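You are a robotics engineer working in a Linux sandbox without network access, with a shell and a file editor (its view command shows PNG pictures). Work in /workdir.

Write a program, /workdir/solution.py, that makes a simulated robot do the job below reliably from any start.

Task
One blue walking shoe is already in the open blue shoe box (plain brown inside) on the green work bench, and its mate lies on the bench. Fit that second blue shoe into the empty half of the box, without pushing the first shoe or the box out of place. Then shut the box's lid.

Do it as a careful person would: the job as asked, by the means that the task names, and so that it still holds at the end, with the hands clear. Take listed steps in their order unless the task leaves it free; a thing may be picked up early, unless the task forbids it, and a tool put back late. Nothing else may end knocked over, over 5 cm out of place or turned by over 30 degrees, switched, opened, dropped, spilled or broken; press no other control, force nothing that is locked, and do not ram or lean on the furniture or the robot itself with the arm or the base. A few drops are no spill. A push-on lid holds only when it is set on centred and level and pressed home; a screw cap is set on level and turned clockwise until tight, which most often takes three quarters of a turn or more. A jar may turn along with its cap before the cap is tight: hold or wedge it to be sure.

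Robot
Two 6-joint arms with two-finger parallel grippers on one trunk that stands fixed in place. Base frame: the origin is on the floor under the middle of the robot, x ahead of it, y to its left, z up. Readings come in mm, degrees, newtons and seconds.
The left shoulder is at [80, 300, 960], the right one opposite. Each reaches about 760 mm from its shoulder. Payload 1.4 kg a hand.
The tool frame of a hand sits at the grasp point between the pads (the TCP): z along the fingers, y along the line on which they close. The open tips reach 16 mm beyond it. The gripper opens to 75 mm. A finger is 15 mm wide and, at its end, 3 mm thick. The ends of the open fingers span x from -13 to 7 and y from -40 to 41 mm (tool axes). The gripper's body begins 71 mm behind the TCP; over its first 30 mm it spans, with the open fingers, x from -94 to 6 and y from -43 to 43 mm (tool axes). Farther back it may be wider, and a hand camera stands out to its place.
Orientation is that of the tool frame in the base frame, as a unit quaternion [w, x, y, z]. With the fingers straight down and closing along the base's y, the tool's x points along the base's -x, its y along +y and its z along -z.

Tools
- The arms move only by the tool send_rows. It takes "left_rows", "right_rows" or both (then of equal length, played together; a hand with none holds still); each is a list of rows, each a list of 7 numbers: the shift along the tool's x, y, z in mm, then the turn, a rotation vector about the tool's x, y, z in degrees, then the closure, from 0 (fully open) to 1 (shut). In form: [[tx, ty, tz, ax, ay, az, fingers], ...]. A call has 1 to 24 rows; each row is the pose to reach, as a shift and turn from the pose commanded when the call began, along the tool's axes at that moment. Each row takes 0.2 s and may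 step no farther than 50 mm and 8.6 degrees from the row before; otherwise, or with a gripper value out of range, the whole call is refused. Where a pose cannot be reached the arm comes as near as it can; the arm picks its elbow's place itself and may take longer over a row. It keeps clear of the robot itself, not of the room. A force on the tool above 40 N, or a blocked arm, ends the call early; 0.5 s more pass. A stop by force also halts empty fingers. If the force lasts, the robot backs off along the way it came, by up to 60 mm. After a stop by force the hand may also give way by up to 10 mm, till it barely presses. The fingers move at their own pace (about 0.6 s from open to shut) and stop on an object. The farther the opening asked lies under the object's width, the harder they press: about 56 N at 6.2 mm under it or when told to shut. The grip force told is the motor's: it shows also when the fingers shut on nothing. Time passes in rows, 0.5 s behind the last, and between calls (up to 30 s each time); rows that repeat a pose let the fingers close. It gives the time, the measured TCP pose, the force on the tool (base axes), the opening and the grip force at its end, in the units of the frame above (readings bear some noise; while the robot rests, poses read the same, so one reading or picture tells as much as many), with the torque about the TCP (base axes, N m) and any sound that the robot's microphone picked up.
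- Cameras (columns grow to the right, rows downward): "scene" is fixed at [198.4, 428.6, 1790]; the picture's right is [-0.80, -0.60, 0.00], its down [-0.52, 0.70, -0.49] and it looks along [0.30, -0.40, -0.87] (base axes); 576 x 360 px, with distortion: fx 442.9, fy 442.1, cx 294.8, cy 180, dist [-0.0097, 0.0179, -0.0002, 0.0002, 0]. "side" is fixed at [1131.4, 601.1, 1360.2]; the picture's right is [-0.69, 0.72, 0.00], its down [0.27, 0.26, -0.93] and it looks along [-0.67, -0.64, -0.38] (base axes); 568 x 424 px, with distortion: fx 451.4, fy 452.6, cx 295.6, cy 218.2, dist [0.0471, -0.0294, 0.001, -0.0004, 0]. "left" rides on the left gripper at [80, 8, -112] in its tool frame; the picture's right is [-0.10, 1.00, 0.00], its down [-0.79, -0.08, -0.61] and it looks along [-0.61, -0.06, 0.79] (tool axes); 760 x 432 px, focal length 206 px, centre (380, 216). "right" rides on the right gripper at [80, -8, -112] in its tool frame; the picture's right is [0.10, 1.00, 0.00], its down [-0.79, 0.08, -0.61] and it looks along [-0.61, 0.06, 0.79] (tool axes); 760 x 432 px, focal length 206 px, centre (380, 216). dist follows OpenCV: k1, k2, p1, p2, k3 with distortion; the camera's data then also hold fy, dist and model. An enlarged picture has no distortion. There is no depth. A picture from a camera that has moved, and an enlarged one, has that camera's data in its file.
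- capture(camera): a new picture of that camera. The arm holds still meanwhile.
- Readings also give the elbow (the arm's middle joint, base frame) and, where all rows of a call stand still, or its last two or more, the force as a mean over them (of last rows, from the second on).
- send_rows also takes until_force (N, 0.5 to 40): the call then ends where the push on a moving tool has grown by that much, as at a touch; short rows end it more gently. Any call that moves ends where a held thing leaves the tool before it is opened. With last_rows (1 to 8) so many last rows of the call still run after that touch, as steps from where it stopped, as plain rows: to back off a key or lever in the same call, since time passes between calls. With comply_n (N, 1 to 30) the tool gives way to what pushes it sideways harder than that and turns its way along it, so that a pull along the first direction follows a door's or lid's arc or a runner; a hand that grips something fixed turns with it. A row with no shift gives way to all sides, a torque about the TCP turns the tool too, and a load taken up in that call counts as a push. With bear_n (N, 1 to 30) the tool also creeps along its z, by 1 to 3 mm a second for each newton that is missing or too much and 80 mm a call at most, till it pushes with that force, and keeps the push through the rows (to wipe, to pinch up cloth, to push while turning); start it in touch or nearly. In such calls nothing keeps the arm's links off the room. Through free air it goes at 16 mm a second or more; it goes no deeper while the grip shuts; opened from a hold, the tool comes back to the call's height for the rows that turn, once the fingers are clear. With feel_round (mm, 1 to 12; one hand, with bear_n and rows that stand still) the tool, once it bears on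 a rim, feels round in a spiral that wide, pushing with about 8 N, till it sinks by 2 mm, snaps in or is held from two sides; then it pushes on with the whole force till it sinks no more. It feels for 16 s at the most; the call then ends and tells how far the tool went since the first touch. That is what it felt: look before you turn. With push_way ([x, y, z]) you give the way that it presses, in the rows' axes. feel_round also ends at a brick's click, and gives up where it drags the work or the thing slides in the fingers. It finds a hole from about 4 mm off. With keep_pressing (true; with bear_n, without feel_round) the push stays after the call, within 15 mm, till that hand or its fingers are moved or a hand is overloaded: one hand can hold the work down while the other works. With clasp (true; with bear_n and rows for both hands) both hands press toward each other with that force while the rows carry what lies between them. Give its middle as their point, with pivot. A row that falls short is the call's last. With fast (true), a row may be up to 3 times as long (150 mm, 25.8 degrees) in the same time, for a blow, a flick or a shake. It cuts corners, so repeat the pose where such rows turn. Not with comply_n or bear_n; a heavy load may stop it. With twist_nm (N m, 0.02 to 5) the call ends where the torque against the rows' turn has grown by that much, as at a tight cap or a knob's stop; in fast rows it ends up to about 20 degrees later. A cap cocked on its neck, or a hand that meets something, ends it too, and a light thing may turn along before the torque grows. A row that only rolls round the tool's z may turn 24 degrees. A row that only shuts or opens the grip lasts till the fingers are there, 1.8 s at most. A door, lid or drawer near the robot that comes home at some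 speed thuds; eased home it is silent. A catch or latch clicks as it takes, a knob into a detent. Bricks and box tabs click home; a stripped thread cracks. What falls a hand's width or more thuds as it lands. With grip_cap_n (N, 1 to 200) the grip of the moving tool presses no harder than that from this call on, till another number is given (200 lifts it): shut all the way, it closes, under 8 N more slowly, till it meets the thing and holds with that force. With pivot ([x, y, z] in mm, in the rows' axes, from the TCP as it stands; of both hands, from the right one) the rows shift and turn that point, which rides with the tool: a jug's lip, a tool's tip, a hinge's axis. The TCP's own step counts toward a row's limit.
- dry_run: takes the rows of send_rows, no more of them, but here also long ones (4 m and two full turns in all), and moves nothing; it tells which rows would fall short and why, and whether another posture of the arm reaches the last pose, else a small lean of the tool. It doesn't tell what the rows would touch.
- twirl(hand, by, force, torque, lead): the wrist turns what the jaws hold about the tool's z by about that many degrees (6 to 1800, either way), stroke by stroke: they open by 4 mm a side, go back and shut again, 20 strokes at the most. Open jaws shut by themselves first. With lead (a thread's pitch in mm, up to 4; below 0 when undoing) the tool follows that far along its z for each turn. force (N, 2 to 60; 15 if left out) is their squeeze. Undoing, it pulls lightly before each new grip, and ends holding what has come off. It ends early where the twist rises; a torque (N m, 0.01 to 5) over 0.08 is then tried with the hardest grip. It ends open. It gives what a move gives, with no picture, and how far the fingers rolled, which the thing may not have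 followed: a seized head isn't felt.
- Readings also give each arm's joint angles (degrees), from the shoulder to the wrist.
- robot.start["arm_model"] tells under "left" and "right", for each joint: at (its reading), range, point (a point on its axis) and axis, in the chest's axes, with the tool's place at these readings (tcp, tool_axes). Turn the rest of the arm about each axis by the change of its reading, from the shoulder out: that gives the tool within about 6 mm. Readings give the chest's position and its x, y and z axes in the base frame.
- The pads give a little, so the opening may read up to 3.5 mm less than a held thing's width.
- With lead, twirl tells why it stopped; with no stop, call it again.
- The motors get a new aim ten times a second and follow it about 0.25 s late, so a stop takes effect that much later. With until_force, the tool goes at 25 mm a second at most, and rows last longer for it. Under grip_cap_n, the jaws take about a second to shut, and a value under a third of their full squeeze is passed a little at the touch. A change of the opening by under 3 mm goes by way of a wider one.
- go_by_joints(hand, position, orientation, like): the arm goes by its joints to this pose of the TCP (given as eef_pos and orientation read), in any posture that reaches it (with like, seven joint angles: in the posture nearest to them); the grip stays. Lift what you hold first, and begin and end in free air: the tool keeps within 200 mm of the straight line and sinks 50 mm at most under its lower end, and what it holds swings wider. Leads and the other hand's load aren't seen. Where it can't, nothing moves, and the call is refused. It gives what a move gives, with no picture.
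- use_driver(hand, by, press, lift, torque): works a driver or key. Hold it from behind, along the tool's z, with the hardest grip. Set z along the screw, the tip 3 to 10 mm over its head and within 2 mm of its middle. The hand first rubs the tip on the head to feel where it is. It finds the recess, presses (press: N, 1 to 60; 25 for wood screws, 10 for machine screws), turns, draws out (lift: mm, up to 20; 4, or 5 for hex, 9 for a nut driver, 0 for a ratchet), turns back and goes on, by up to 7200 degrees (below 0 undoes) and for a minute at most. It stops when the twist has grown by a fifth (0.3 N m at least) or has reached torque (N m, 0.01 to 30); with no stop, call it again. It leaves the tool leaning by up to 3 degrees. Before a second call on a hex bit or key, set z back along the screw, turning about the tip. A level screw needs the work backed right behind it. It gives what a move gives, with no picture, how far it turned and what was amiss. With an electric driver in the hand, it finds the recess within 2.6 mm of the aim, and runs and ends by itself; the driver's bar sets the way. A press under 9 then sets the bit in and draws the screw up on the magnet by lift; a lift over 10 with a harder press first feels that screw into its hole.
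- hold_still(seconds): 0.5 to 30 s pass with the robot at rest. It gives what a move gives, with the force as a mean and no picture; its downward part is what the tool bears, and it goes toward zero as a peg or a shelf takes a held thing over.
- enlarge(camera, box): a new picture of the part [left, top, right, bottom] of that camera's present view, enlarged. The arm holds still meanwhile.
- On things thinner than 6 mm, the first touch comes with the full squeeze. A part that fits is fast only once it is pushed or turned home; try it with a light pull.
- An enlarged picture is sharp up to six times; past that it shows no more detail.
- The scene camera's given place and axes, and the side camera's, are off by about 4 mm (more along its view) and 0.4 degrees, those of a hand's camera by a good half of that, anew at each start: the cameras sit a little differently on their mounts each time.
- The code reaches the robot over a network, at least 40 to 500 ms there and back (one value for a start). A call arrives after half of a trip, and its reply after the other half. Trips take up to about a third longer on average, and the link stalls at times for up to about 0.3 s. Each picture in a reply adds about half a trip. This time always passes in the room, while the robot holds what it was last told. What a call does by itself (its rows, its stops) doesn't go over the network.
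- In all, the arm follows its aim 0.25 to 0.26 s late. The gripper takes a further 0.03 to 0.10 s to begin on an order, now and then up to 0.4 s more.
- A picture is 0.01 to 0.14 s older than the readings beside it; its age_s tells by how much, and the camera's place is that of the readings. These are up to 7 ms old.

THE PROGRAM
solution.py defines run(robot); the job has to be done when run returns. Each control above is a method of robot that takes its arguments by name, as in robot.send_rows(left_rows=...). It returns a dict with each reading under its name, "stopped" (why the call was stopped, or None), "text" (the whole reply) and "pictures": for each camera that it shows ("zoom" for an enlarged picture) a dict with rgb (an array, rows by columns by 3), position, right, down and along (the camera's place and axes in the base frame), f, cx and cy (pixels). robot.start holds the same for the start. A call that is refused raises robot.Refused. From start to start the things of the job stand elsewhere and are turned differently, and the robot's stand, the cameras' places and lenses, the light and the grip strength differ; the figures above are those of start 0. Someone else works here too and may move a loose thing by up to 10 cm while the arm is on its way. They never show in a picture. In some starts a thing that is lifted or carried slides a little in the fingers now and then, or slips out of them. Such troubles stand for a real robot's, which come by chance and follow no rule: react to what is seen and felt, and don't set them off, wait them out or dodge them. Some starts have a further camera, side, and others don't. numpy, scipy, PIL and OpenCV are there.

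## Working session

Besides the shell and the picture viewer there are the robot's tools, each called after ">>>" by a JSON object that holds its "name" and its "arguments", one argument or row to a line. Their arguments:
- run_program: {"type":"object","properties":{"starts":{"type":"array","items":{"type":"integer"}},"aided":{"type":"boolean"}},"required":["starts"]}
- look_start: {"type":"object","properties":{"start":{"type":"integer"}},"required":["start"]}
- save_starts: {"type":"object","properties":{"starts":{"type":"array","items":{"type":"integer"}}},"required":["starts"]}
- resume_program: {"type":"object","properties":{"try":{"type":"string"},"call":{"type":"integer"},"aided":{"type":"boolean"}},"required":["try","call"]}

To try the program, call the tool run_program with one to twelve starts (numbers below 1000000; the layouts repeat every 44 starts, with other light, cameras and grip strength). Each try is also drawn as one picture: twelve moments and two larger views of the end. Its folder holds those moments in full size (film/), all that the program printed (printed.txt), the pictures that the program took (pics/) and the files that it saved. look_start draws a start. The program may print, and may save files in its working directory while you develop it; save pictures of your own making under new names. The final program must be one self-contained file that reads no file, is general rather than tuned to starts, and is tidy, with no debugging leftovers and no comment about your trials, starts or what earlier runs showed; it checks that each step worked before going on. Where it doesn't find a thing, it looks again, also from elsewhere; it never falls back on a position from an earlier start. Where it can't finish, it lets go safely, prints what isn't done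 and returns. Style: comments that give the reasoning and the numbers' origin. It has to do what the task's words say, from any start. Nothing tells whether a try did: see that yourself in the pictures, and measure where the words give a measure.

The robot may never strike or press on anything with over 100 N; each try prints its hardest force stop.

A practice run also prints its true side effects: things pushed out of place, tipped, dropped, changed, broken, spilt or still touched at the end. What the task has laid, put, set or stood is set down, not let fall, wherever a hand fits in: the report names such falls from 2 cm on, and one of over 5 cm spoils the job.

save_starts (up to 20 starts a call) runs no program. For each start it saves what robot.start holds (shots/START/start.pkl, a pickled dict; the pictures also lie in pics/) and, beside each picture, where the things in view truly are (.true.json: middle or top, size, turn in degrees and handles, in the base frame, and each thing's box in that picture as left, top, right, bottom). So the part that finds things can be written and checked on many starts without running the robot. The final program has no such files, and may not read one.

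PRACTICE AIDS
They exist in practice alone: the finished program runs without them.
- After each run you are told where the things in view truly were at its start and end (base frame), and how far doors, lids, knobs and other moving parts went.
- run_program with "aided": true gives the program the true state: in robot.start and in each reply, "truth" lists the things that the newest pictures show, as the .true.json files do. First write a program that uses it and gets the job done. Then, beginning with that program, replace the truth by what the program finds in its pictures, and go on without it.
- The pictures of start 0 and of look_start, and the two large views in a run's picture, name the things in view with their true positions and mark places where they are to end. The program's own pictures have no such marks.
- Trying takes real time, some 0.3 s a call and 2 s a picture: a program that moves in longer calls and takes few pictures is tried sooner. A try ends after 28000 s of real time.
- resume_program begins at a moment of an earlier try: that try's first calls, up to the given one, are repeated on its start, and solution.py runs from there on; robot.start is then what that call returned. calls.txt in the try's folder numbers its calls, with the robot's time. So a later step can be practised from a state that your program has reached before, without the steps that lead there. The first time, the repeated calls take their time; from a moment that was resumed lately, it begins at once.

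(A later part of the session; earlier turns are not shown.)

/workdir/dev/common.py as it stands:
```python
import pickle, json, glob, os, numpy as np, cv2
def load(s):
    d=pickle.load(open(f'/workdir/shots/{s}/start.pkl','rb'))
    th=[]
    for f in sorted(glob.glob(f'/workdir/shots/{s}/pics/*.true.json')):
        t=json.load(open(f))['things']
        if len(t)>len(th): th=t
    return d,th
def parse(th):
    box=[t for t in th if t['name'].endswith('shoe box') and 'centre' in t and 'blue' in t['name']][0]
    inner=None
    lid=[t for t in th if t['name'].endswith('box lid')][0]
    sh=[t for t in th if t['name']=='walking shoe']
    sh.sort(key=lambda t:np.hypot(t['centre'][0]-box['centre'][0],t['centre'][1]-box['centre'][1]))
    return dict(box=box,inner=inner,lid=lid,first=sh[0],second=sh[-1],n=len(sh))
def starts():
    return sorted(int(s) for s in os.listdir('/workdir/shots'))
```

View /tmp/scene12.png

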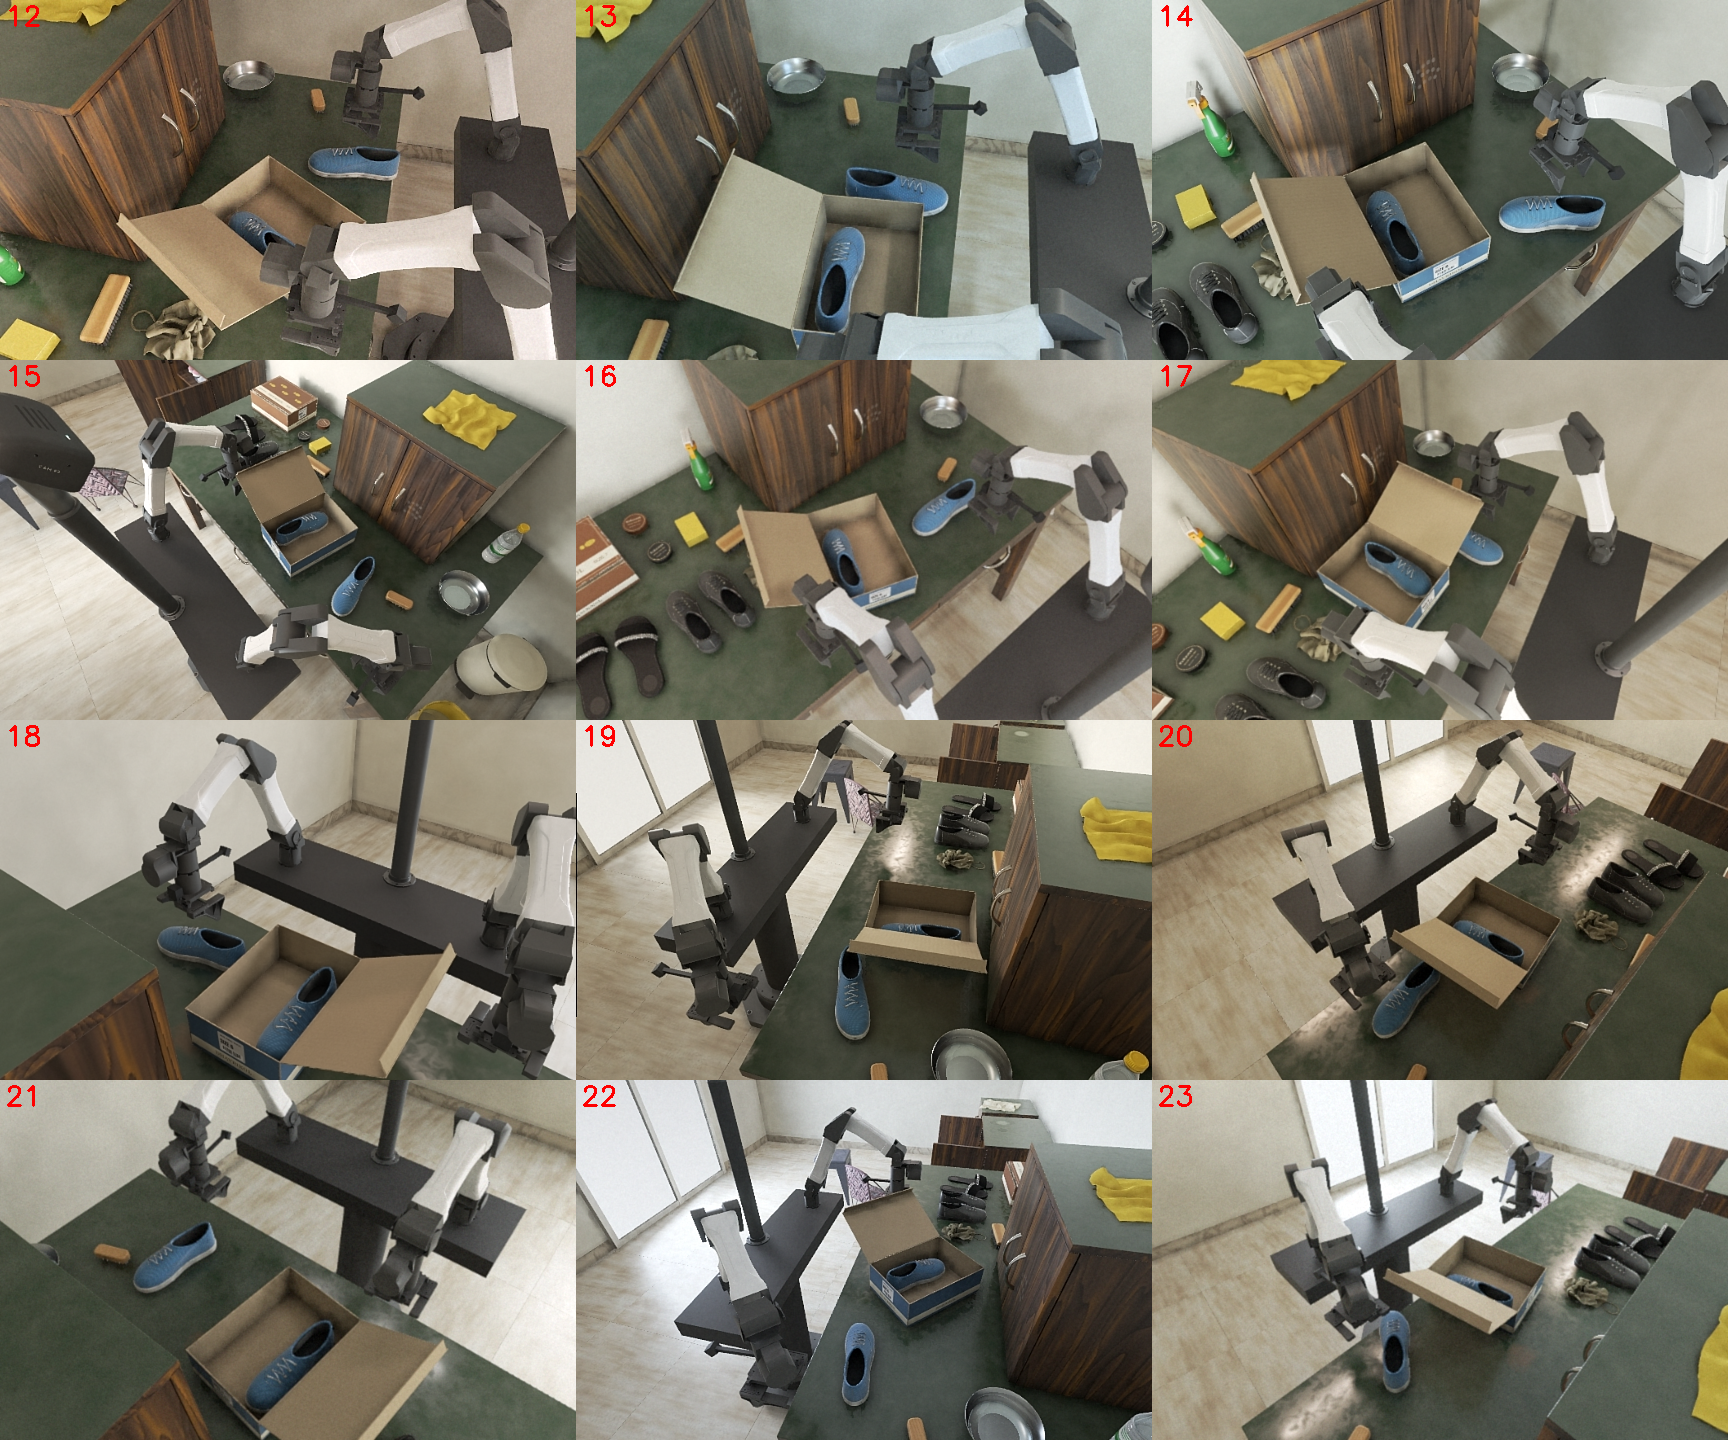

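```bash
cd /workdir/dev; python3 -c "
from common import *
d,th=load(19); print(th)
"; python3 -c "
from common import *
for s in starts()[19:]:
  try:
    d,th=load(s); p=parse(th)
    b=p['box'];l=p['lid'];f=p['first'];g=p['second']
    y=np.radians(b['yaw']);R=np.array([[np.cos(y),np.sin(y)],[-np.sin(y),np.cos(y)]])
    rel=lambda q:np.round(R@(np.array(q[:2])-b['centre'][:2]))
    dr=[t for t in th if 'drawer' in t['name']]
    print(s,'box',b['centre'],b['size']==[311,222,107],b['yaw'],'piv',rel(l['pivot']),l['now'],'H',l['handles'][0],'1st',rel(f['centre']),f['size']==[250,89,78],f['yaw']-b['yaw'],f['tilt'],'2nd',g['centre'],g['yaw'],g['tilt'],p['n'],'bench',round(np.degrees(np.arctan2(-dr[0]['axis'][1],-dr[0]['axis'][0]))) if dr else None)
  except Exception as e: print(s,e,[t['name'] for t in th])
for s in starts():
    d,th=load(s)
    print(s,d['left_eef_pos'],d['right_eef_pos'],d['pictures']['scene']['position'],d['pictures']['scene']['f'],d['pictures']['side']['position'],d['pictures']['side']['f'],d['pictures']['side']['rgb'].shape,d['pictures']['left']['f'])
names=set()
for s in starts():
    d,th=load(s); names|={t['name'] for t in th}
print(names)
"
```

```text
[{'name': 'walking shoe', 'centre': [516.0, -425.0, 819.0], 'size': [250.0, 89.0, 78.0], 'yaw': -71.0, 'tilt': 0, 'foot_top_z': [780.0, 858.0], 'box': [0, 243, 15, 268]}, {'name': 'blue shoe box', 'top': [649.0, -139.0, 783.0], 'size': [299.0, 210.0], 'yaw': -175.0}, {'name': 'blue shoe box lid', 'centre': [666.0, -351.0, 948.0], 'handles': [[672.0, -430.0, 994.0]], 'moves': 'turns', 'axis': [1.0, 0.08, 0.0], 'pivot': [658.0, -250.0, 888.0], 'now': 150.0, 'shut_open': [0.0, 150.0], 'box': [0, 347, 137, 432]}, {'name': 'middle bench drawer', 'centre': [506.0, 170.0, 662.0], 'handles': [[319.0, 170.0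, 677.0]], 'moves': 'slides', 'axis': [-1.0, 0.0, 0.0], 'now': 0.0, 'shut_open': [0.0, 330.0], 'box': [251, 74, 314, 88]}, {'name': 'olive duster', 'centre': [706.0, 284.0, 793.0], 'corners': [[770.0, 249.0, 782.0], [768.0, 346.0, 781.0], [649.0, 325.0, 782.0], [677.0, 225.0, 798.0]], 'top_z': 819.0, 'own_corners': [[768.0, 346.0, 781.0], [649.0, 325.0, 782.0], [649.0, 255.0, 782.0], [770.0, 249.0, 782.0]], 'lies_open': 0.36, 'box': [358, 292, 385, 308]}, {'name': 'school shoe', 'centre': [721.0, 425.0, 815.0], 'size': [225.0, 83.0, 70.0], 'yaw': 4.0, 'tilt': 0, 'foot_top_z': [780.0, 850.0]}, {'name': 'school shoe', 'centre': [719.0, 535.0, 815.0], 'size': [225.0, 83.0, 70.0], 'yaw': 4.0, 'tilt': 0, 'foot_top_z': [780.0, 850.0], 'box': [500, 271, 579, 357]}, {'name': 'sole brush', 'centre': [650.0, -636.0, 797.0], 'size': [95.0, 36.0, 34.0], 'yaw': -70.0, 'tilt': 0, 'foot_top_z': [780.0, 814.0]}, {'name': 'tie of the olive duster', 'centre': [805.0, 280.0, 782.0], 'corners': [[824.0, 291.0, 782.0], [780.0, 298.0, 782.0], [775.0, 276.0, 782.0], [817.0, 262.0, 782.0]], 'top_z': 782.0}, {'name': 'right bench drawer', 'centre': [506.0, -337.0, 662.0], 'handles': [[319.0, -337.0, 677.0]], 'moves': 'slides', 'axis': [-1.0, 0.0, 0.0], 'now': 0.0, 'shut_open': [0.0, 330.0]}]
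19 list index out of range ['walking shoe', 'blue shoe box', 'blue shoe box lid', 'middle bench drawer', 'olive duster', 'school shoe', 'school shoe', 'sole brush', 'tie of the olive duster', 'right bench drawer']
20 box [509.0, 10.0, 833.0] True -171.0 piv [  0. 111.] 150.0 H [554.0, -279.0, 994.0] 1st [ 3. 53.] True 0.0 0 2nd [471.0, -328.0, 819.0] -84.0 0 2 bench 0
21 box [665.0, 135.0, 833.0] True -7.0 piv [ -1. 111.] 150.0 H [699.0, 425.0, 994.0] 1st [ 3. 53.] True 0.0 0 2nd [609.0, -256.0, 819.0] -11.0 0 2 bench 0
22 box [604.0, -46.0, 833.0] True 46.0 piv [  1. 111.] 150.0 H [395.0, 158.0, 994.0] 1st [ 3. 53.] True 0.0 0 2nd [461.0, -394.0, 819.0] 99.0 0 2 bench 0
23 box [514.0, 7.0, 833.0] True -171.0 piv [ -1. 111.] 150.0 H [562.0, -281.0, 994.0] 1st [ 2. 52.] True 0.0 0 2nd [478.0, -349.0, 819.0] 142.0 0 2 bench 0
24 box [587.0, 97.0, 833.0] True -14.0 piv [  1. 112.] 150.0 H [660.0, 380.0, 994.0] 1st [ 3. 52.] True 0.0 0 2nd [490.0, -212.0, 819.0] 163.0 0 2 bench 0
25 box [493.0, -57.0, 833.0] True -7.0 piv [ -1. 111.] 150.0 H [527.0, 233.0, 994.0] 1st [ 3. 53.] True 0.0 0 2nd [449.0, -396.0, 819.0] 112.0 0 2 bench 0
26 box [454.0, -122.0, 833.0] True -90.0 piv [  0. 111.] 150.0 H [746.0, -123.0, 994.0] 1st [244.  32.] True 76.0 0 2nd [486.0, -366.0, 819.0] -14.0 0 1 bench 0
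27 box [606.0, 35.0, 833.0] True 174.0 piv [  0. 111.] 150.0 H [573.0, -256.0, 994.0] 1st [ 4. 53.] True 0.0 0 2nd [426.0, -399.0, 819.0] 58.0 0 2 bench 0
28 box [672.0, 1.0, 833.0] True -168.0 piv [  0. 111.] 150.0 H [731.0, -285.0, 994.0] 1st [ 3. 53.] True 0.0 0 2nd [589.0, -248.0, 819.0] 157.0 0 2 bench 0
29 box [530.0, 59.0, 833.0] True -123.0 piv [  1. 111.] 150.0 H [774.0, -102.0, 994.0] 1st [ 4. 53.] True 0.0 0 2nd [517.0, -330.0, 819.0] -162.0 0 2 bench 0
30 box [655.0, -15.0, 833.0] True 118.0 piv [  0. 111.] 150.0 H [396.0, -151.0, 994.0] 1st [ 3. 53.] True 0.0 0 2nd [415.0, -384.0, 819.0] -131.0 0 2 bench 0
31 box [665.0, 60.0, 833.0] True 25.0 piv [  0. 111.] 150.0 H [541.0, 325.0, 994.0] 1st [ 3. 53.] True 0.0 0 2nd [528.0, -280.0, 819.0] -47.0 0 2 bench 0
0 [396.9, 299.8, 885.1] [396.5, -297.7, 884.5] [ 198.4  428.6 1790. ] 442.9 [1131.4  601.1 1360.2] 451.4 (424, 568, 3) 206.4
1 [398.9, 299.2, 884.2] [273.9, -584.7, 886.6] [ 173.5 -722.3 1774.6] 289.8 [ 967.7  653.8 1327.9] 536.7 (424, 568, 3) 206.4
2 [396.9, 303.3, 885.7] [397.9, -300.6, 884.3] [ 873.4 -652.7 1511.6] 322.9 [ 800.7   70.3 1855.6] 574.1 (424, 568, 3) 206.4
3 [378.4, 411.9, 886.6] [397.6, -300.4, 884.2] [ 604.1  708.7 1642.9] 479.3 [ 693.5 -780.3 1239. ] 422.0 (424, 568, 3) 206.4
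4 [308.1, 300.1, 1033.2] [237.7, -462.0, 1034.4] [ 843.8 -537.2 1743.6] 387.0 [-463.8 -999.9 1523.8] 574.1 (424, 568, 3) 206.4
5 [396.2, 297.3, 887.9] [398.5, -300.4, 884.4] [ 176.   505.4 1676.9] 368.6 [ 841.3 -802.7 1291.1] 394.8 (424, 568, 3) 206.4
6 [241.5, 312.0, 874.8] [248.7, -313.2, 879.9] [ 899.4 -502.7 1684.2] 359.2 [1349.3 -174.7 1300.7] 434.2 (424, 568, 3) 206.4
7 [394.0, 300.6, 892.6] [395.8, -300.9, 884.5] [ 881.  347. 1739.] 479.3 [ 854.3 -796.8 1241.1] 405.9 (424, 568, 3) 206.4
8 [302.7, 299.8, 891.0] [328.1, -534.4, 886.2] [ 366.7 -710.6 1809.7] 371.7 [ 881.7  722.7 1396.9] 495.7 (424, 568, 3) 206.4
9 [398.8, 302.7, 886.6] [295.0, -568.2, 886.9] [ 935.   368.9 1647.9] 479.3 [-525.5 -921.9 1432.8] 574.1 (424, 568, 3) 206.4
10 [306.7, 297.6, 884.9] [396.9, -301.1, 884.2] [ 877.9 -724.9 1532.7] 324.6 [1086.5  623.8 1274. ] 506.2 (424, 568, 3) 206.4
11 [378.4, 411.3, 887.5] [396.9, -299.2, 884.7] [ 855.7  605.1 1566.6] 476.8 [ 821.3 -755.5 1222.2] 418.8 (424, 568, 3) 206.4
12 [396.4, 300.1, 885.3] [394.2, -297.8, 884.6] [ 393.3  633.3 1667. ] 433.6 [ 763.6 -748.7 1409.6] 433.0 (424, 568, 3) 206.4
13 [397.6, 303.3, 886.2] [398.2, -302.8, 884.5] [ 394.7  513.  1704.3] 479.3 [1061.6  535.8 1282.5] 473.6 (424, 568, 3) 206.4
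14 [306.8, 300.2, 885.5] [396.6, -300.5, 884.9] [  59.6  325.9 1773.9] 467.6 [ 811.2 -744.7 1405.1] 413.4 (424, 568, 3) 206.4
15 [395.6, 301.8, 889.9] [293.3, -567.7, 887.0] [  61.6 -519.8 1827.4] 291.5 [ 838.2 -981.9 1286.3] 484.0 (424, 568, 3) 206.4
16 [396.7, 299.2, 885.3] [397.5, -302.8, 884.2] [  22.6  514.6 2024.2] 479.3 [  73.   636.8 1358.8] 412.9 (424, 568, 3) 206.4
17 [399.1, 299.9, 885.6] [398.2, -300.7, 884.5] [ 191.8  438.  1728.5] 344.2 [ 652.2 -788.5 1320.8] 439.7 (424, 568, 3) 206.4
18 [373.6, 407.6, 889.9] [397.3, -300.7, 884.4] [1022.4  435.8 1597.1] 479.3 [ 811.5 -759.3 1396.6] 389.8 (424, 568, 3) 206.4
19 [400.2, 300.5, 886.4] [235.2, -608.0, 881.9] [ 719.5 -954.7 1637.4] 368.6 [ 281.6   68.1 2017. ] 383.4 (424, 568, 3) 206.4
20 [397.0, 302.5, 885.0] [378.2, -408.9, 884.6] [ 839.9 -551.2 1700.7] 340.7 [ 380.4 -221.  1932.5] 574.1 (424, 568, 3) 206.4
21 [397.6, 300.6, 885.9] [398.3, -299.5, 884.6] [1030.2  455.2 1726.9] 447.8 [ 559.5 -820.3 1275.7] 416.1 (424, 568, 3) 206.4
22 [397.3, 302.7, 884.9] [288.9, -569.5, 886.4] [ 624.4 -913.8 1594.3] 330.8 [ 851.7  693.3 1344.1] 472.3 (424, 568, 3) 206.4
23 [395.3, 299.7, 891.5] [380.7, -408.7, 886.9] [ 942.4 -640.2 1579.3] 324.2 [-507.8 -782.3 1456.2] 574.1 (424, 568, 3) 206.4
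24 [305.9, 299.5, 884.9] [396.3, -300.1, 884.3] [ 793.6  709.4 1525. ] 420.0 [ 921.9 -707.8 1217.3] 426.5 (424, 568, 3) 206.4
25 [397.7, 297.8, 885.7] [282.9, -573.9, 887.5] [ 924.9 -779.7 1547.1] 341.8 [ 870.1  604.5 1432.1] 473.7 (424, 568, 3) 206.4
26 [397.3, 302.9, 885.5] [245.2, -605.2, 891.0] [ 588.5 -743.6 1798.6] 400.9 [ 917.1 -962.4 1207.5] 482.0 (424, 568, 3) 206.4
27 [398.1, 303.5, 886.9] [398.1, -302.5, 885.6] [ 178.1 -545.8 1809.7] 347.9 [ 597.9 -339.2 2299.1] 574.1 (424, 568, 3) 206.4
28 [397.8, 299.0, 885.8] [398.9, -297.2, 884.6] [ 180.9 -764.2 1922.4] 479.3 [ 616.9 -864.7 1215. ] 422.7 (424, 568, 3) 206.4
29 [397.8, 301.0, 885.2] [312.8, -550.6, 886.3] [ 378.4 -742.3 1764.4] 389.6 [ 762.6  741.8 1296.5] 413.5 (424, 568, 3) 206.4
30 [397.9, 297.6, 885.1] [283.3, -574.9, 886.2] [ 914.1 -742.8 1676. ] 373.8 [ -16.1 1968.4 1508.4] 574.1 (424, 568, 3) 206.4
31 [306.8, 300.8, 883.1] [338.0, -524.7, 886.3] [  91.5  314.8 1787.5] 430.8 [1050.2  679.4 1337. ] 490.6 (424, 568, 3) 206.4
{'walking shoe', 'sole brush', 'middle bench drawer', 'left bench drawer', 'tie of the olive duster', 'blue shoe box', 'dark shoe brush', 'blue shoe box lid', 'school shoe', 'steel water bowl', 'right small cupboard door', 'flat sandal', 'right bench drawer', 'olive duster'}
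```

View /tmp/scene24.png

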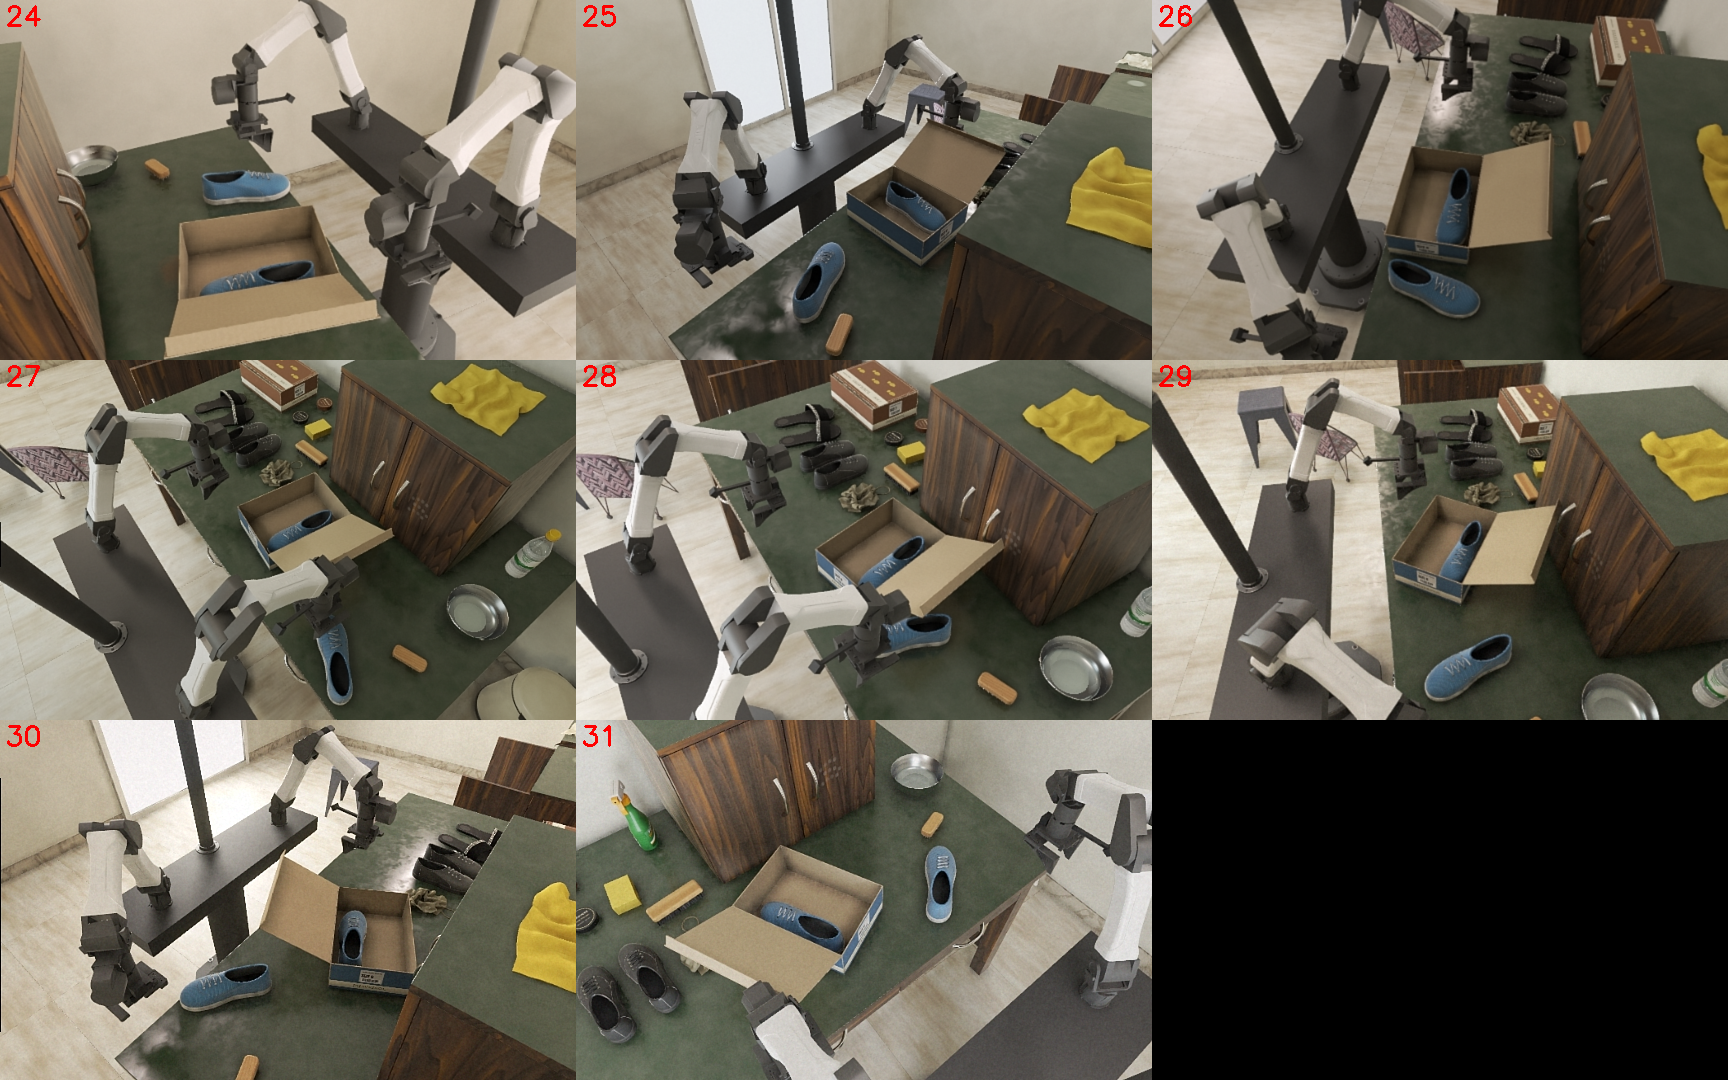

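```bash
cd /workdir; cat > solution.py <<'EOF'
import numpy as np, pickle
def proj(p, P):
    P=np.atleast_2d(P)-p['position']
    z=P@p['along']
    return np.c_[p['cx']+p['f']*(P@p['right'])/z, p['cy']+p['f']*(P@p['down'])/z], z
def run(robot):
    s=robot.start
    out={'start':s,'z':{}}
    th=s['truth']
    print(type(th), th)
    things=th['things'] if isinstance(th,dict) else th
    tg={}
    k=0
    for t in things:
        if t['name']=='walking shoe':
            tg['shoe%d'%k]=(t['centre'],150);k+=1
        if t['name']=='blue shoe box lid':
            tg['box']=(t['pivot'],280)
    tg['rh']=(np.array(s['right_eef_pos'])+[20,0,110],190)
    for cam in ('scene','side'):
        p=s['pictures'][cam]
        H,W=p['rgb'].shape[:2]
        for n,(c,r) in tg.items():
            uv,z=proj(p,np.array(c,float)); u,v=uv[0]; R=r*p['f']/z[0]
            if not(0<u<W and 0<v<H): continue
            box=[int(max(0,u-R)),int(max(0,v-R)),int(min(W,u+R)),int(min(H,v+R))]
            r_=robot.enlarge(camera=cam,box=box)
            out['z'][cam+'_'+n]=r_['pictures']['zoom']
            print(cam,n,box,{a:(b.shape if a=='rgb' else b) for a,b in r_['pictures']['zoom'].items()})
    print(r_['text'], list(r_))
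    pickle.dump(out,open('data.pkl','wb'))
EOF
```

```text
(no output)
```

>>> {"name": "run_program", "arguments": {
  "starts": [3,7,24],
  "aided": true
}}

```text
start 3: the program ran to its end; ended at 1 s after 8 calls; force stops 0; side effects: blue box lid is still touched; picture: runs/003_start3/film.png
truly, at the start (base frame, mm): walking shoe middle [482.0, -175.0, 819.0], turned -30.0 degrees; blue shoe box top [614.0, 127.0, 783.0], turned 72.0 degrees; blue shoe box lid middle [411.0, 192.0, 948.0], turned to 150.0 degrees (shut 0.0, open 150.0); sole brush middle [600.0, -361.0, 797.0], turned -70.0 degrees; olive duster middle [656.0, 534.0, 793.0], its own corners [[718.0, 596.0, 781.0], [599.0, 575.0, 782.0], [599.0, 505.0, 782.0], [720.0, 499.0, 782.0]], 36% lying open; walking shoe middle [564.0, 146.0, 823.0], turned 72.0 degrees; blue shoe box middle [614.0, 127.0, 833.0], turned 72.0 degrees; steel water bowl middle [780.0, -305.0, 813.0], turned -90.0 degrees; school shoe middle [671.0, 675.0, 815.0], turned 4.0 degrees
truly, at the end (base frame, mm): walking shoe middle [482.0, -175.0, 819.0], turned -30.0 degrees; blue shoe box top [614.0, 127.0, 783.0], turned 72.0 degrees; blue shoe box lid middle [411.0, 192.0, 948.0], turned to 150.0 degrees (shut 0.0, open 150.0); sole brush middle [600.0, -361.0, 797.0], turned -70.0 degrees; olive duster middle [656.0, 534.0, 793.0], its own corners [[718.0, 596.0, 781.0], [599.0, 575.0, 782.0], [599.0, 505.0, 782.0], [720.0, 499.0, 782.0]], 36% lying open; walking shoe middle [564.0, 146.0, 823.0], turned 72.0 degrees; blue shoe box middle [614.0, 127.0, 833.0], turned 72.0 degrees; steel water bowl middle [780.0, -305.0, 813.0], turned -90.0 degrees; school shoe middle [671.0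, 675.0, 815.0], turned 4.0 degrees
truly, parts that move: blue shoe box lid turns from 0 (shut) to 150 (open) degrees: 150 at the start, 150 to 150 on the way, 150 at the end
e': [225.0, 83.0, 70.0], 'yaw': 4.0, 'tilt': 0, 'foot_top_z': [780.0, 850.0]}]
scene shoe0 [166, 123, 286, 243] {'position': array([ 604.1,  708.7, 1642.9]), 'right': array([-0.9459,  0.3246,  0.    ]), 'down': array([ 0.2206,  0.6428, -0.7336]), 'along': array([-0.2381, -0.6939, -0.6796]), 'f': 1428.2, 'cx': 493.2, 'cy': 170.1, 'age_s': 0.03, 'rgb': (358, 576, 3)}
scene box [102, 127, 395, 360] {'position': array([ 604.1,  708.7, 1642.9]), 'right': array([-0.9459,  0.3246,  0.    ]), 'down': array([ 0.2206,  0.6428, -0.7336]), 'along': array([-0.2381, -0.6939, -0.6796]), 'f': 734.8, 'cx': 359.1, 'cy': 81.4, 'age_s': 0.043, 'rgb': (358, 576, 3)}
scene shoe1 [147, 220, 297, 360] {'position': array([ 604.1,  708.7, 1642.9]), 'right': array([-0.9459,  0.3246,  0.    ]), 'down': array([ 0.2206,  0.6428, -0.7336]), 'along': array([-0.2381, -0.6939, -0.6796]), 'f': 1222.6, 'cx': 473.8, 'cy': -102.4, 'age_s': 0.023, 'rgb': (358, 576, 3)}
scene rh [156, 16, 310, 170] {'position': array([ 604.1,  708.7, 1642.9]), 'right': array([-0.9459,  0.3246,  0.    ]), 'down': array([ 0.2206,  0.6428, -0.7336]), 'along': array([-0.2381, -0.6939, -0.6796]), 'f': 1111.6, 'cx': 431.5, 'cy': 381.5, 'age_s': 0.047, 'rgb': (358, 576, 3)}
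side shoe0 [197, 267, 371, 424] {'position': array([ 693.5, -780.3, 1239. ]), 'right': array([0.9535, 0.3014, 0.    ]), 'down': array([ 0.0801, -0.2535, -0.964 ]), 'along': array([-0.2905,  0.9192, -0.2658]), 'f': 1149.7, 'cx': 315.2, 'cy': -132.2, 'age_s': 0.026, 'rgb': (421, 568, 3)}
side box [223, 136, 456, 370] {'position': array([ 693.5, -780.3, 1239. ]), 'right': array([0.9535, 0.3014, 0.    ]), 'down': array([ 0.0801, -0.2535, -0.964 ]), 'along': array([-0.2905,  0.9192, -0.2658]), 'f': 765.1, 'cx': 205.0, 'cy': 148.4, 'age_s': 0.04, 'rgb': (421, 568, 3)}
side shoe1 [298, 220, 424, 347] {'position': array([ 693.5, -780.3, 1239. ]), 'right': array([0.9535, 0.3014, 0.    ]), 'down': array([ 0.0801, -0.2535, -0.964 ]), 'along': array([-0.2905,  0.9192, -0.2658]), 'f': 1409.3, 'cx': 66.3, 'cy': -5.8, 'age_s': 0.03, 'rgb': (421, 568, 3)}
side rh [73, 147, 347, 421] {'position': array([ 693.5, -780.3, 1239. ]), 'right': array([0.9535, 0.3014, 0.    ]), 'down': array([ 0.0801, -0.2535, -0.964 ]), 'along': array([-0.2905,  0.9192, -0.2658]), 'f': 655.7, 'cx': 415.0, 'cy': 110.1, 'age_s': 0.044, 'rgb': (421, 568, 3)}
1.55 times; it has an f, cx and cy of its own ['stopped', 'text', '1.55 times; it has an f, cx and cy of its own', 'truth', 'pictures']

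start 7: the program ran to its end; ended at 4 s after 8 calls; force stops 0; side effects: none; picture: runs/003_start7/film.png
truly, at the start (base frame, mm): walking shoe middle [509.0, -271.0, 819.0], turned -23.0 degrees; blue shoe box top [599.0, -7.0, 783.0], turned 9.0 degrees; blue shoe box lid middle [567.0, 203.0, 948.0], turned to 150.0 degrees (shut 0.0, open 150.0); right bench drawer middle [506.0, -387.0, 662.0], slid to 0.0 (shut 0.0, open 330.0); middle bench drawer middle [506.0, 120.0, 662.0], slid to 0.0 (shut 0.0, open 330.0); sole brush middle [650.0, -464.0, 797.0], turned -70.0 degrees; olive duster middle [706.0, 234.0, 793.0], its own corners [[768.0, 296.0, 781.0], [649.0, 275.0, 782.0], [649.0, 205.0, 782.0], [770.0, 199.0, 782.0]], 36% lying open; walking shoe middle [593.0, 46.0, 823.0], turned 9.0 degrees; school shoe middle [721.0, 375.0, 815.0], turned 4.0 degrees; blue shoe box middle [599.0, -7.0, 833.0], turned 9.0 degrees; school shoe middle [719.0, 485.0, 815.0], turned 4.0 degrees; left bench drawer middle [506.0, 627.0, 662.0], slid to 0.0 (shut 0.0, open 330.0); tie of the olive duster middle [805.0, 230.0, 782.0]
truly, at the end (base frame, mm): walking shoe middle [509.0, -271.0, 819.0], turned -23.0 degrees; blue shoe box top [599.0, -7.0, 783.0], turned 9.0 degrees; blue shoe box lid middle [567.0, 203.0, 948.0], turned to 150.0 degrees (shut 0.0, open 150.0); right bench drawer middle [506.0, -387.0, 662.0], slid to 0.0 (shut 0.0, open 330.0); middle bench drawer middle [506.0, 120.0, 662.0], slid to 0.0 (shut 0.0, open 330.0); sole brush middle [650.0, -464.0, 797.0], turned -70.0 degrees; olive duster middle [706.0, 234.0, 793.0], its own corners [[768.0, 296.0, 781.0], [649.0, 275.0, 782.0], [649.0, 205.0, 782.0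], [770.0, 199.0, 782.0]], 36% lying open; walking shoe middle [593.0, 46.0, 823.0], turned 9.0 degrees; school shoe middle [721.0, 375.0, 815.0], turned 4.0 degrees; blue shoe box middle [599.0, -7.0, 833.0], turned 9.0 degrees; school shoe middle [719.0, 485.0, 815.0], turned 4.0 degrees; left bench drawer middle [506.0, 627.0, 662.0], slid to 0.0 (shut 0.0, open 330.0); tie of the olive duster middle [805.0, 230.0, 782.0]
truly, parts that move: blue shoe box lid turns from 0 (shut) to 150 (open) degrees: 150 at the start, 150 to 150 on the way, 150 at the end; right bench drawer slides from 0 (shut) to 330 (open) mm: 0 at the start, 0 to 0 on the way, 0 at the end; middle bench drawer slides from 0 (shut) to 330 (open) mm: 0 at the start, 0 to 0 on the way, 0 at the end; left bench drawer slides from 0 (shut) to 330 (open) mm: 0 at the start, 0 to 0 on the way, 0 at the end
], [780.0, 248.0, 782.0], [775.0, 226.0, 782.0], [817.0, 212.0, 782.0]], 'top_z': 782.0}]
scene shoe0 [112, 132, 239, 259] {'position': array([ 881.,  347., 1739.]), 'right': array([-0.5889,  0.8082,  0.    ]), 'down': array([ 0.6389,  0.4656, -0.6124]), 'along': array([-0.4949, -0.3606, -0.7906]), 'f': 1348.6, 'cx': 624.0, 'cy': 135.3, 'age_s': 0.087, 'rgb': (358, 576, 3)}
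scene box [135, 146, 431, 360] {'position': array([ 881.,  347., 1739.]), 'right': array([-0.5889,  0.8082,  0.    ]), 'down': array([ 0.6389,  0.4656, -0.6124]), 'along': array([-0.4949, -0.3606, -0.7906]), 'f': 800.0, 'cx': 307.7, 'cy': 56.8, 'age_s': 0.115, 'rgb': (358, 576, 3)}
scene shoe1 [184, 222, 332, 360] {'position': array([ 881.,  347., 1739.]), 'right': array([-0.5889,  0.8082,  0.    ]), 'down': array([ 0.6389,  0.4656, -0.6124]), 'along': array([-0.4949, -0.3606, -0.7906]), 'f': 1240.1, 'cx': 383.3, 'cy': -109.1, 'age_s': 0.103, 'rgb': (358, 576, 3)}
scene rh [94, 28, 267, 201] {'position': array([ 881.,  347., 1739.]), 'right': array([-0.5889,  0.8082,  0.    ]), 'down': array([ 0.6389,  0.4656, -0.6124]), 'along': array([-0.4949, -0.3606, -0.7906]), 'f': 989.9, 'cx': 524.3, 'cy': 314.9, 'age_s': 0.082, 'rgb': (358, 576, 3)}
side shoe0 [183, 265, 352, 424] {'position': array([ 854.3, -796.8, 1241.1]), 'right': array([0.8759, 0.4826, 0.    ]), 'down': array([ 0.1325, -0.2405, -0.9616]), 'along': array([-0.464 ,  0.8422, -0.2745]), 'f': 1092.5, 'cx': 359.0, 'cy': -125.1, 'age_s': 0.072, 'rgb': (421, 568, 3)}
side box [260, 138, 492, 370] {'position': array([ 854.3, -796.8, 1241.1]), 'right': array([0.8759, 0.4826, 0.    ]), 'down': array([ 0.1325, -0.2405, -0.9616]), 'along': array([-0.464 ,  0.8422, -0.2745]), 'f': 742.8, 'cx': 138.4, 'cy': 146.0, 'age_s': 0.05, 'rgb': (421, 568, 3)}
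side shoe1 [307, 224, 436, 353] {'position': array([ 854.3, -796.8, 1241.1]), 'right': array([0.8759, 0.4826, 0.    ]), 'down': array([ 0.1325, -0.2405, -0.9616]), 'along': array([-0.464 ,  0.8422, -0.2745]), 'f': 1335.6, 'cx': 35.4, 'cy': -18.8, 'age_s': 0.058, 'rgb': (421, 568, 3)}
side rh [98, 141, 322, 365] {'position': array([ 854.3, -796.8, 1241.1]), 'right': array([0.8759, 0.4826, 0.    ]), 'down': array([ 0.1325, -0.2405, -0.9616]), 'along': array([-0.464 ,  0.8422, -0.2745]), 'f': 769.0, 'cx': 444.2, 'cy': 145.6, 'age_s': 0.103, 'rgb': (421, 568, 3)}
1.89 times; it has an f, cx and cy of its own ['stopped', 'text', '1.89 times; it has an f, cx and cy of its own', 'truth', 'pictures']

start 24: the program ran to its end; ended at 2 s after 8 calls; force stops 0; side effects: none; picture: runs/003_start24/film.png
truly, at the start (base frame, mm): walking shoe middle [490.0, -212.0, 819.0], turned 163.0 degrees; blue shoe box lid middle [640.0, 303.0, 948.0], turned to 150.0 degrees (shut 0.0, open 150.0); right bench drawer middle [556.0, -287.0, 662.0], slid to 0.0 (shut 0.0, open 330.0); sole brush middle [700.0, -429.0, 797.0], turned -70.0 degrees; middle bench drawer middle [556.0, 220.0, 662.0], slid to 0.0 (shut 0.0, open 330.0); walking shoe middle [603.0, 147.0, 823.0], turned -14.0 degrees; blue shoe box middle [587.0, 97.0, 833.0], turned -14.0 degrees
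truly, at the end (base frame, mm): walking shoe middle [490.0, -212.0, 819.0], turned 163.0 degrees; blue shoe box lid middle [640.0, 303.0, 948.0], turned to 150.0 degrees (shut 0.0, open 150.0); right bench drawer middle [556.0, -287.0, 662.0], slid to 0.0 (shut 0.0, open 330.0); sole brush middle [700.0, -429.0, 797.0], turned -70.0 degrees; middle bench drawer middle [556.0, 220.0, 662.0], slid to 0.0 (shut 0.0, open 330.0); walking shoe middle [603.0, 147.0, 823.0], turned -14.0 degrees; blue shoe box middle [587.0, 97.0, 833.0], turned -14.0 degrees
truly, parts that move: blue shoe box lid turns from 0 (shut) to 150 (open) degrees: 150 at the start, 150 to 150 on the way, 150 at the end; right bench drawer slides from 0 (shut) to 330 (open) mm: 0 at the start, 0 to 0 on the way, 0 at the end; middle bench drawer slides from 0 (shut) to 330 (open) mm: 0 at the start, 0 to 0 on the way, 0 at the end
311.0, 222.0, 107.0], 'yaw': -14.0, 'tilt': 0, 'foot_top_z': [780.0, 887.0]}]
scene shoe0 [192, 131, 298, 236] {'position': array([ 793.6,  709.4, 1525. ]), 'right': array([-0.8951,  0.4459,  0.    ]), 'down': array([ 0.2607,  0.5235, -0.8112]), 'along': array([-0.3617, -0.7261, -0.5848]), 'f': 1430.3, 'cx': 457.6, 'cy': 167.2, 'age_s': 0.102, 'rgb': (358, 576, 3)}
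scene box [114, 141, 407, 360] {'position': array([ 793.6,  709.4, 1525. ]), 'right': array([-0.8951,  0.4459,  0.    ]), 'down': array([ 0.2607,  0.5235, -0.8112]), 'along': array([-0.3617, -0.7261, -0.5848]), 'f': 685.0, 'cx': 344.0, 'cy': 63.7, 'age_s': 0.092, 'rgb': (358, 576, 3)}
scene shoe1 [185, 215, 327, 357] {'position': array([ 793.6,  709.4, 1525. ]), 'right': array([-0.8951,  0.4459,  0.    ]), 'down': array([ 0.2607,  0.5235, -0.8112]), 'along': array([-0.3617, -0.7261, -0.5848]), 'f': 1056.6, 'cx': 385.8, 'cy': -88.3, 'age_s': 0.101, 'rgb': (358, 576, 3)}
scene rh [187, 42, 322, 177] {'position': array([ 793.6,  709.4, 1525. ]), 'right': array([-0.8951,  0.4459,  0.    ]), 'down': array([ 0.2607,  0.5235, -0.8112]), 'along': array([-0.3617, -0.7261, -0.5848]), 'f': 1112.0, 'cx': 394.8, 'cy': 366.1, 'age_s': 0.091, 'rgb': (358, 576, 3)}
side shoe0 [161, 267, 337, 424] {'position': array([ 921.9, -707.8, 1217.3]), 'right': array([0.8276, 0.5613, 0.    ]), 'down': array([ 0.132 , -0.1947, -0.9719]), 'along': array([-0.5455,  0.8044, -0.2352]), 'f': 1161.5, 'cx': 409.9, 'cy': -131.9, 'age_s': 0.077, 'rgb': (421, 568, 3)}
side box [286, 140, 530, 384] {'position': array([ 921.9, -707.8, 1217.3]), 'right': array([0.8276, 0.5613, 0.    ]), 'down': array([ 0.132 , -0.1947, -0.9719]), 'along': array([-0.5455,  0.8044, -0.2352]), 'f': 742.1, 'cx': 90.6, 'cy': 135.5, 'age_s': 0.09, 'rgb': (421, 568, 3)}
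side shoe1 [325, 229, 459, 363] {'position': array([ 921.9, -707.8, 1217.3]), 'right': array([0.8276, 0.5613, 0.    ]), 'down': array([ 0.132 , -0.1947, -0.9719]), 'along': array([-0.5455,  0.8044, -0.2352]), 'f': 1351.4, 'cx': -19.7, 'cy': -33.8, 'age_s': 0.08, 'rgb': (421, 568, 3)}
side rh [48, 140, 295, 387] {'position': array([ 921.9, -707.8, 1217.3]), 'right': array([0.8276, 0.5613, 0.    ]), 'down': array([ 0.132 , -0.1947, -0.9719]), 'along': array([-0.5455,  0.8044, -0.2352]), 'f': 733.1, 'cx': 494.3, 'cy': 133.9, 'age_s': 0.082, 'rgb': (421, 568, 3)}
1.72 times; it has an f, cx and cy of its own ['stopped', 'text', '1.72 times; it has an f, cx and cy of its own', 'truth', 'pictures']
```

```bash
cd /workdir; ls runs/003_start3 runs/003_start3/*/; cat runs/003_start3/calls.txt; python3 -c "
import pickle,cv2,numpy as np
rows=[]
for s in (3,7,24):
    d=pickle.load(open(f'runs/003_start{s}/data.pkl','rb'))['z']
    ims=[]
    for k in ('scene_shoe0','side_shoe0','side_rh'):
        im=np.zeros((421,576,3),np.uint8); a=d[k]['rgb'][:,:,::-1]; im[:a.shape[0],:a.shape[1]]=a; ims.append(im)
    rows.append(np.hstack(ims))
cv2.imwrite('/tmp/a.png',np.vstack(rows))
rows=[]
for s in (3,7,24):
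    d=pickle.load(open(f'runs/003_start{s}/data.pkl','rb'))['z']
    ims=[]
    for k in ('scene_shoe1','scene_box','side_box'):
        im=np.zeros((421,576,3),np.uint8); a=d[k]['rgb'][:,:,::-1]; im[:a.shape[0],:a.shape[1]]=a; ims.append(im)
    rows.append(np.hstack(ims))
cv2.imwrite('/tmp/b.png',np.vstack(rows))
"
```

```text
runs/003_start3:
calls.txt
data.pkl
film
film.png
pics
printed.txt
solution.py

runs/003_start3/film/:
00_0s.png
01_0s.png
02_0s.png
03_0s.png
04_0s.png
05_0s.png
06_1s.png
07_1s.png
08_1s.png
09_1s.png
10_1s.png
11_1s.png

runs/003_start3/pics/:
000_left.json
000_left.png
000_right.json
000_right.png
000_scene.json
000_scene.png
000_side.json
000_side.png
001_zoom.json
001_zoom.png
002_zoom.json
002_zoom.png
003_zoom.json
003_zoom.png
004_zoom.json
004_zoom.png
005_zoom.json
005_zoom.png
006_zoom.json
006_zoom.png
007_zoom.json
007_zoom.png
008_zoom.json
008_zoom.png
1 0.1 s enlarge
2 0.1 s enlarge
3 0.2 s enlarge
4 0.3 s enlarge
5 0.4 s enlarge
6 0.5 s enlarge
7 0.5 s enlarge
8 0.6 s enlarge
```

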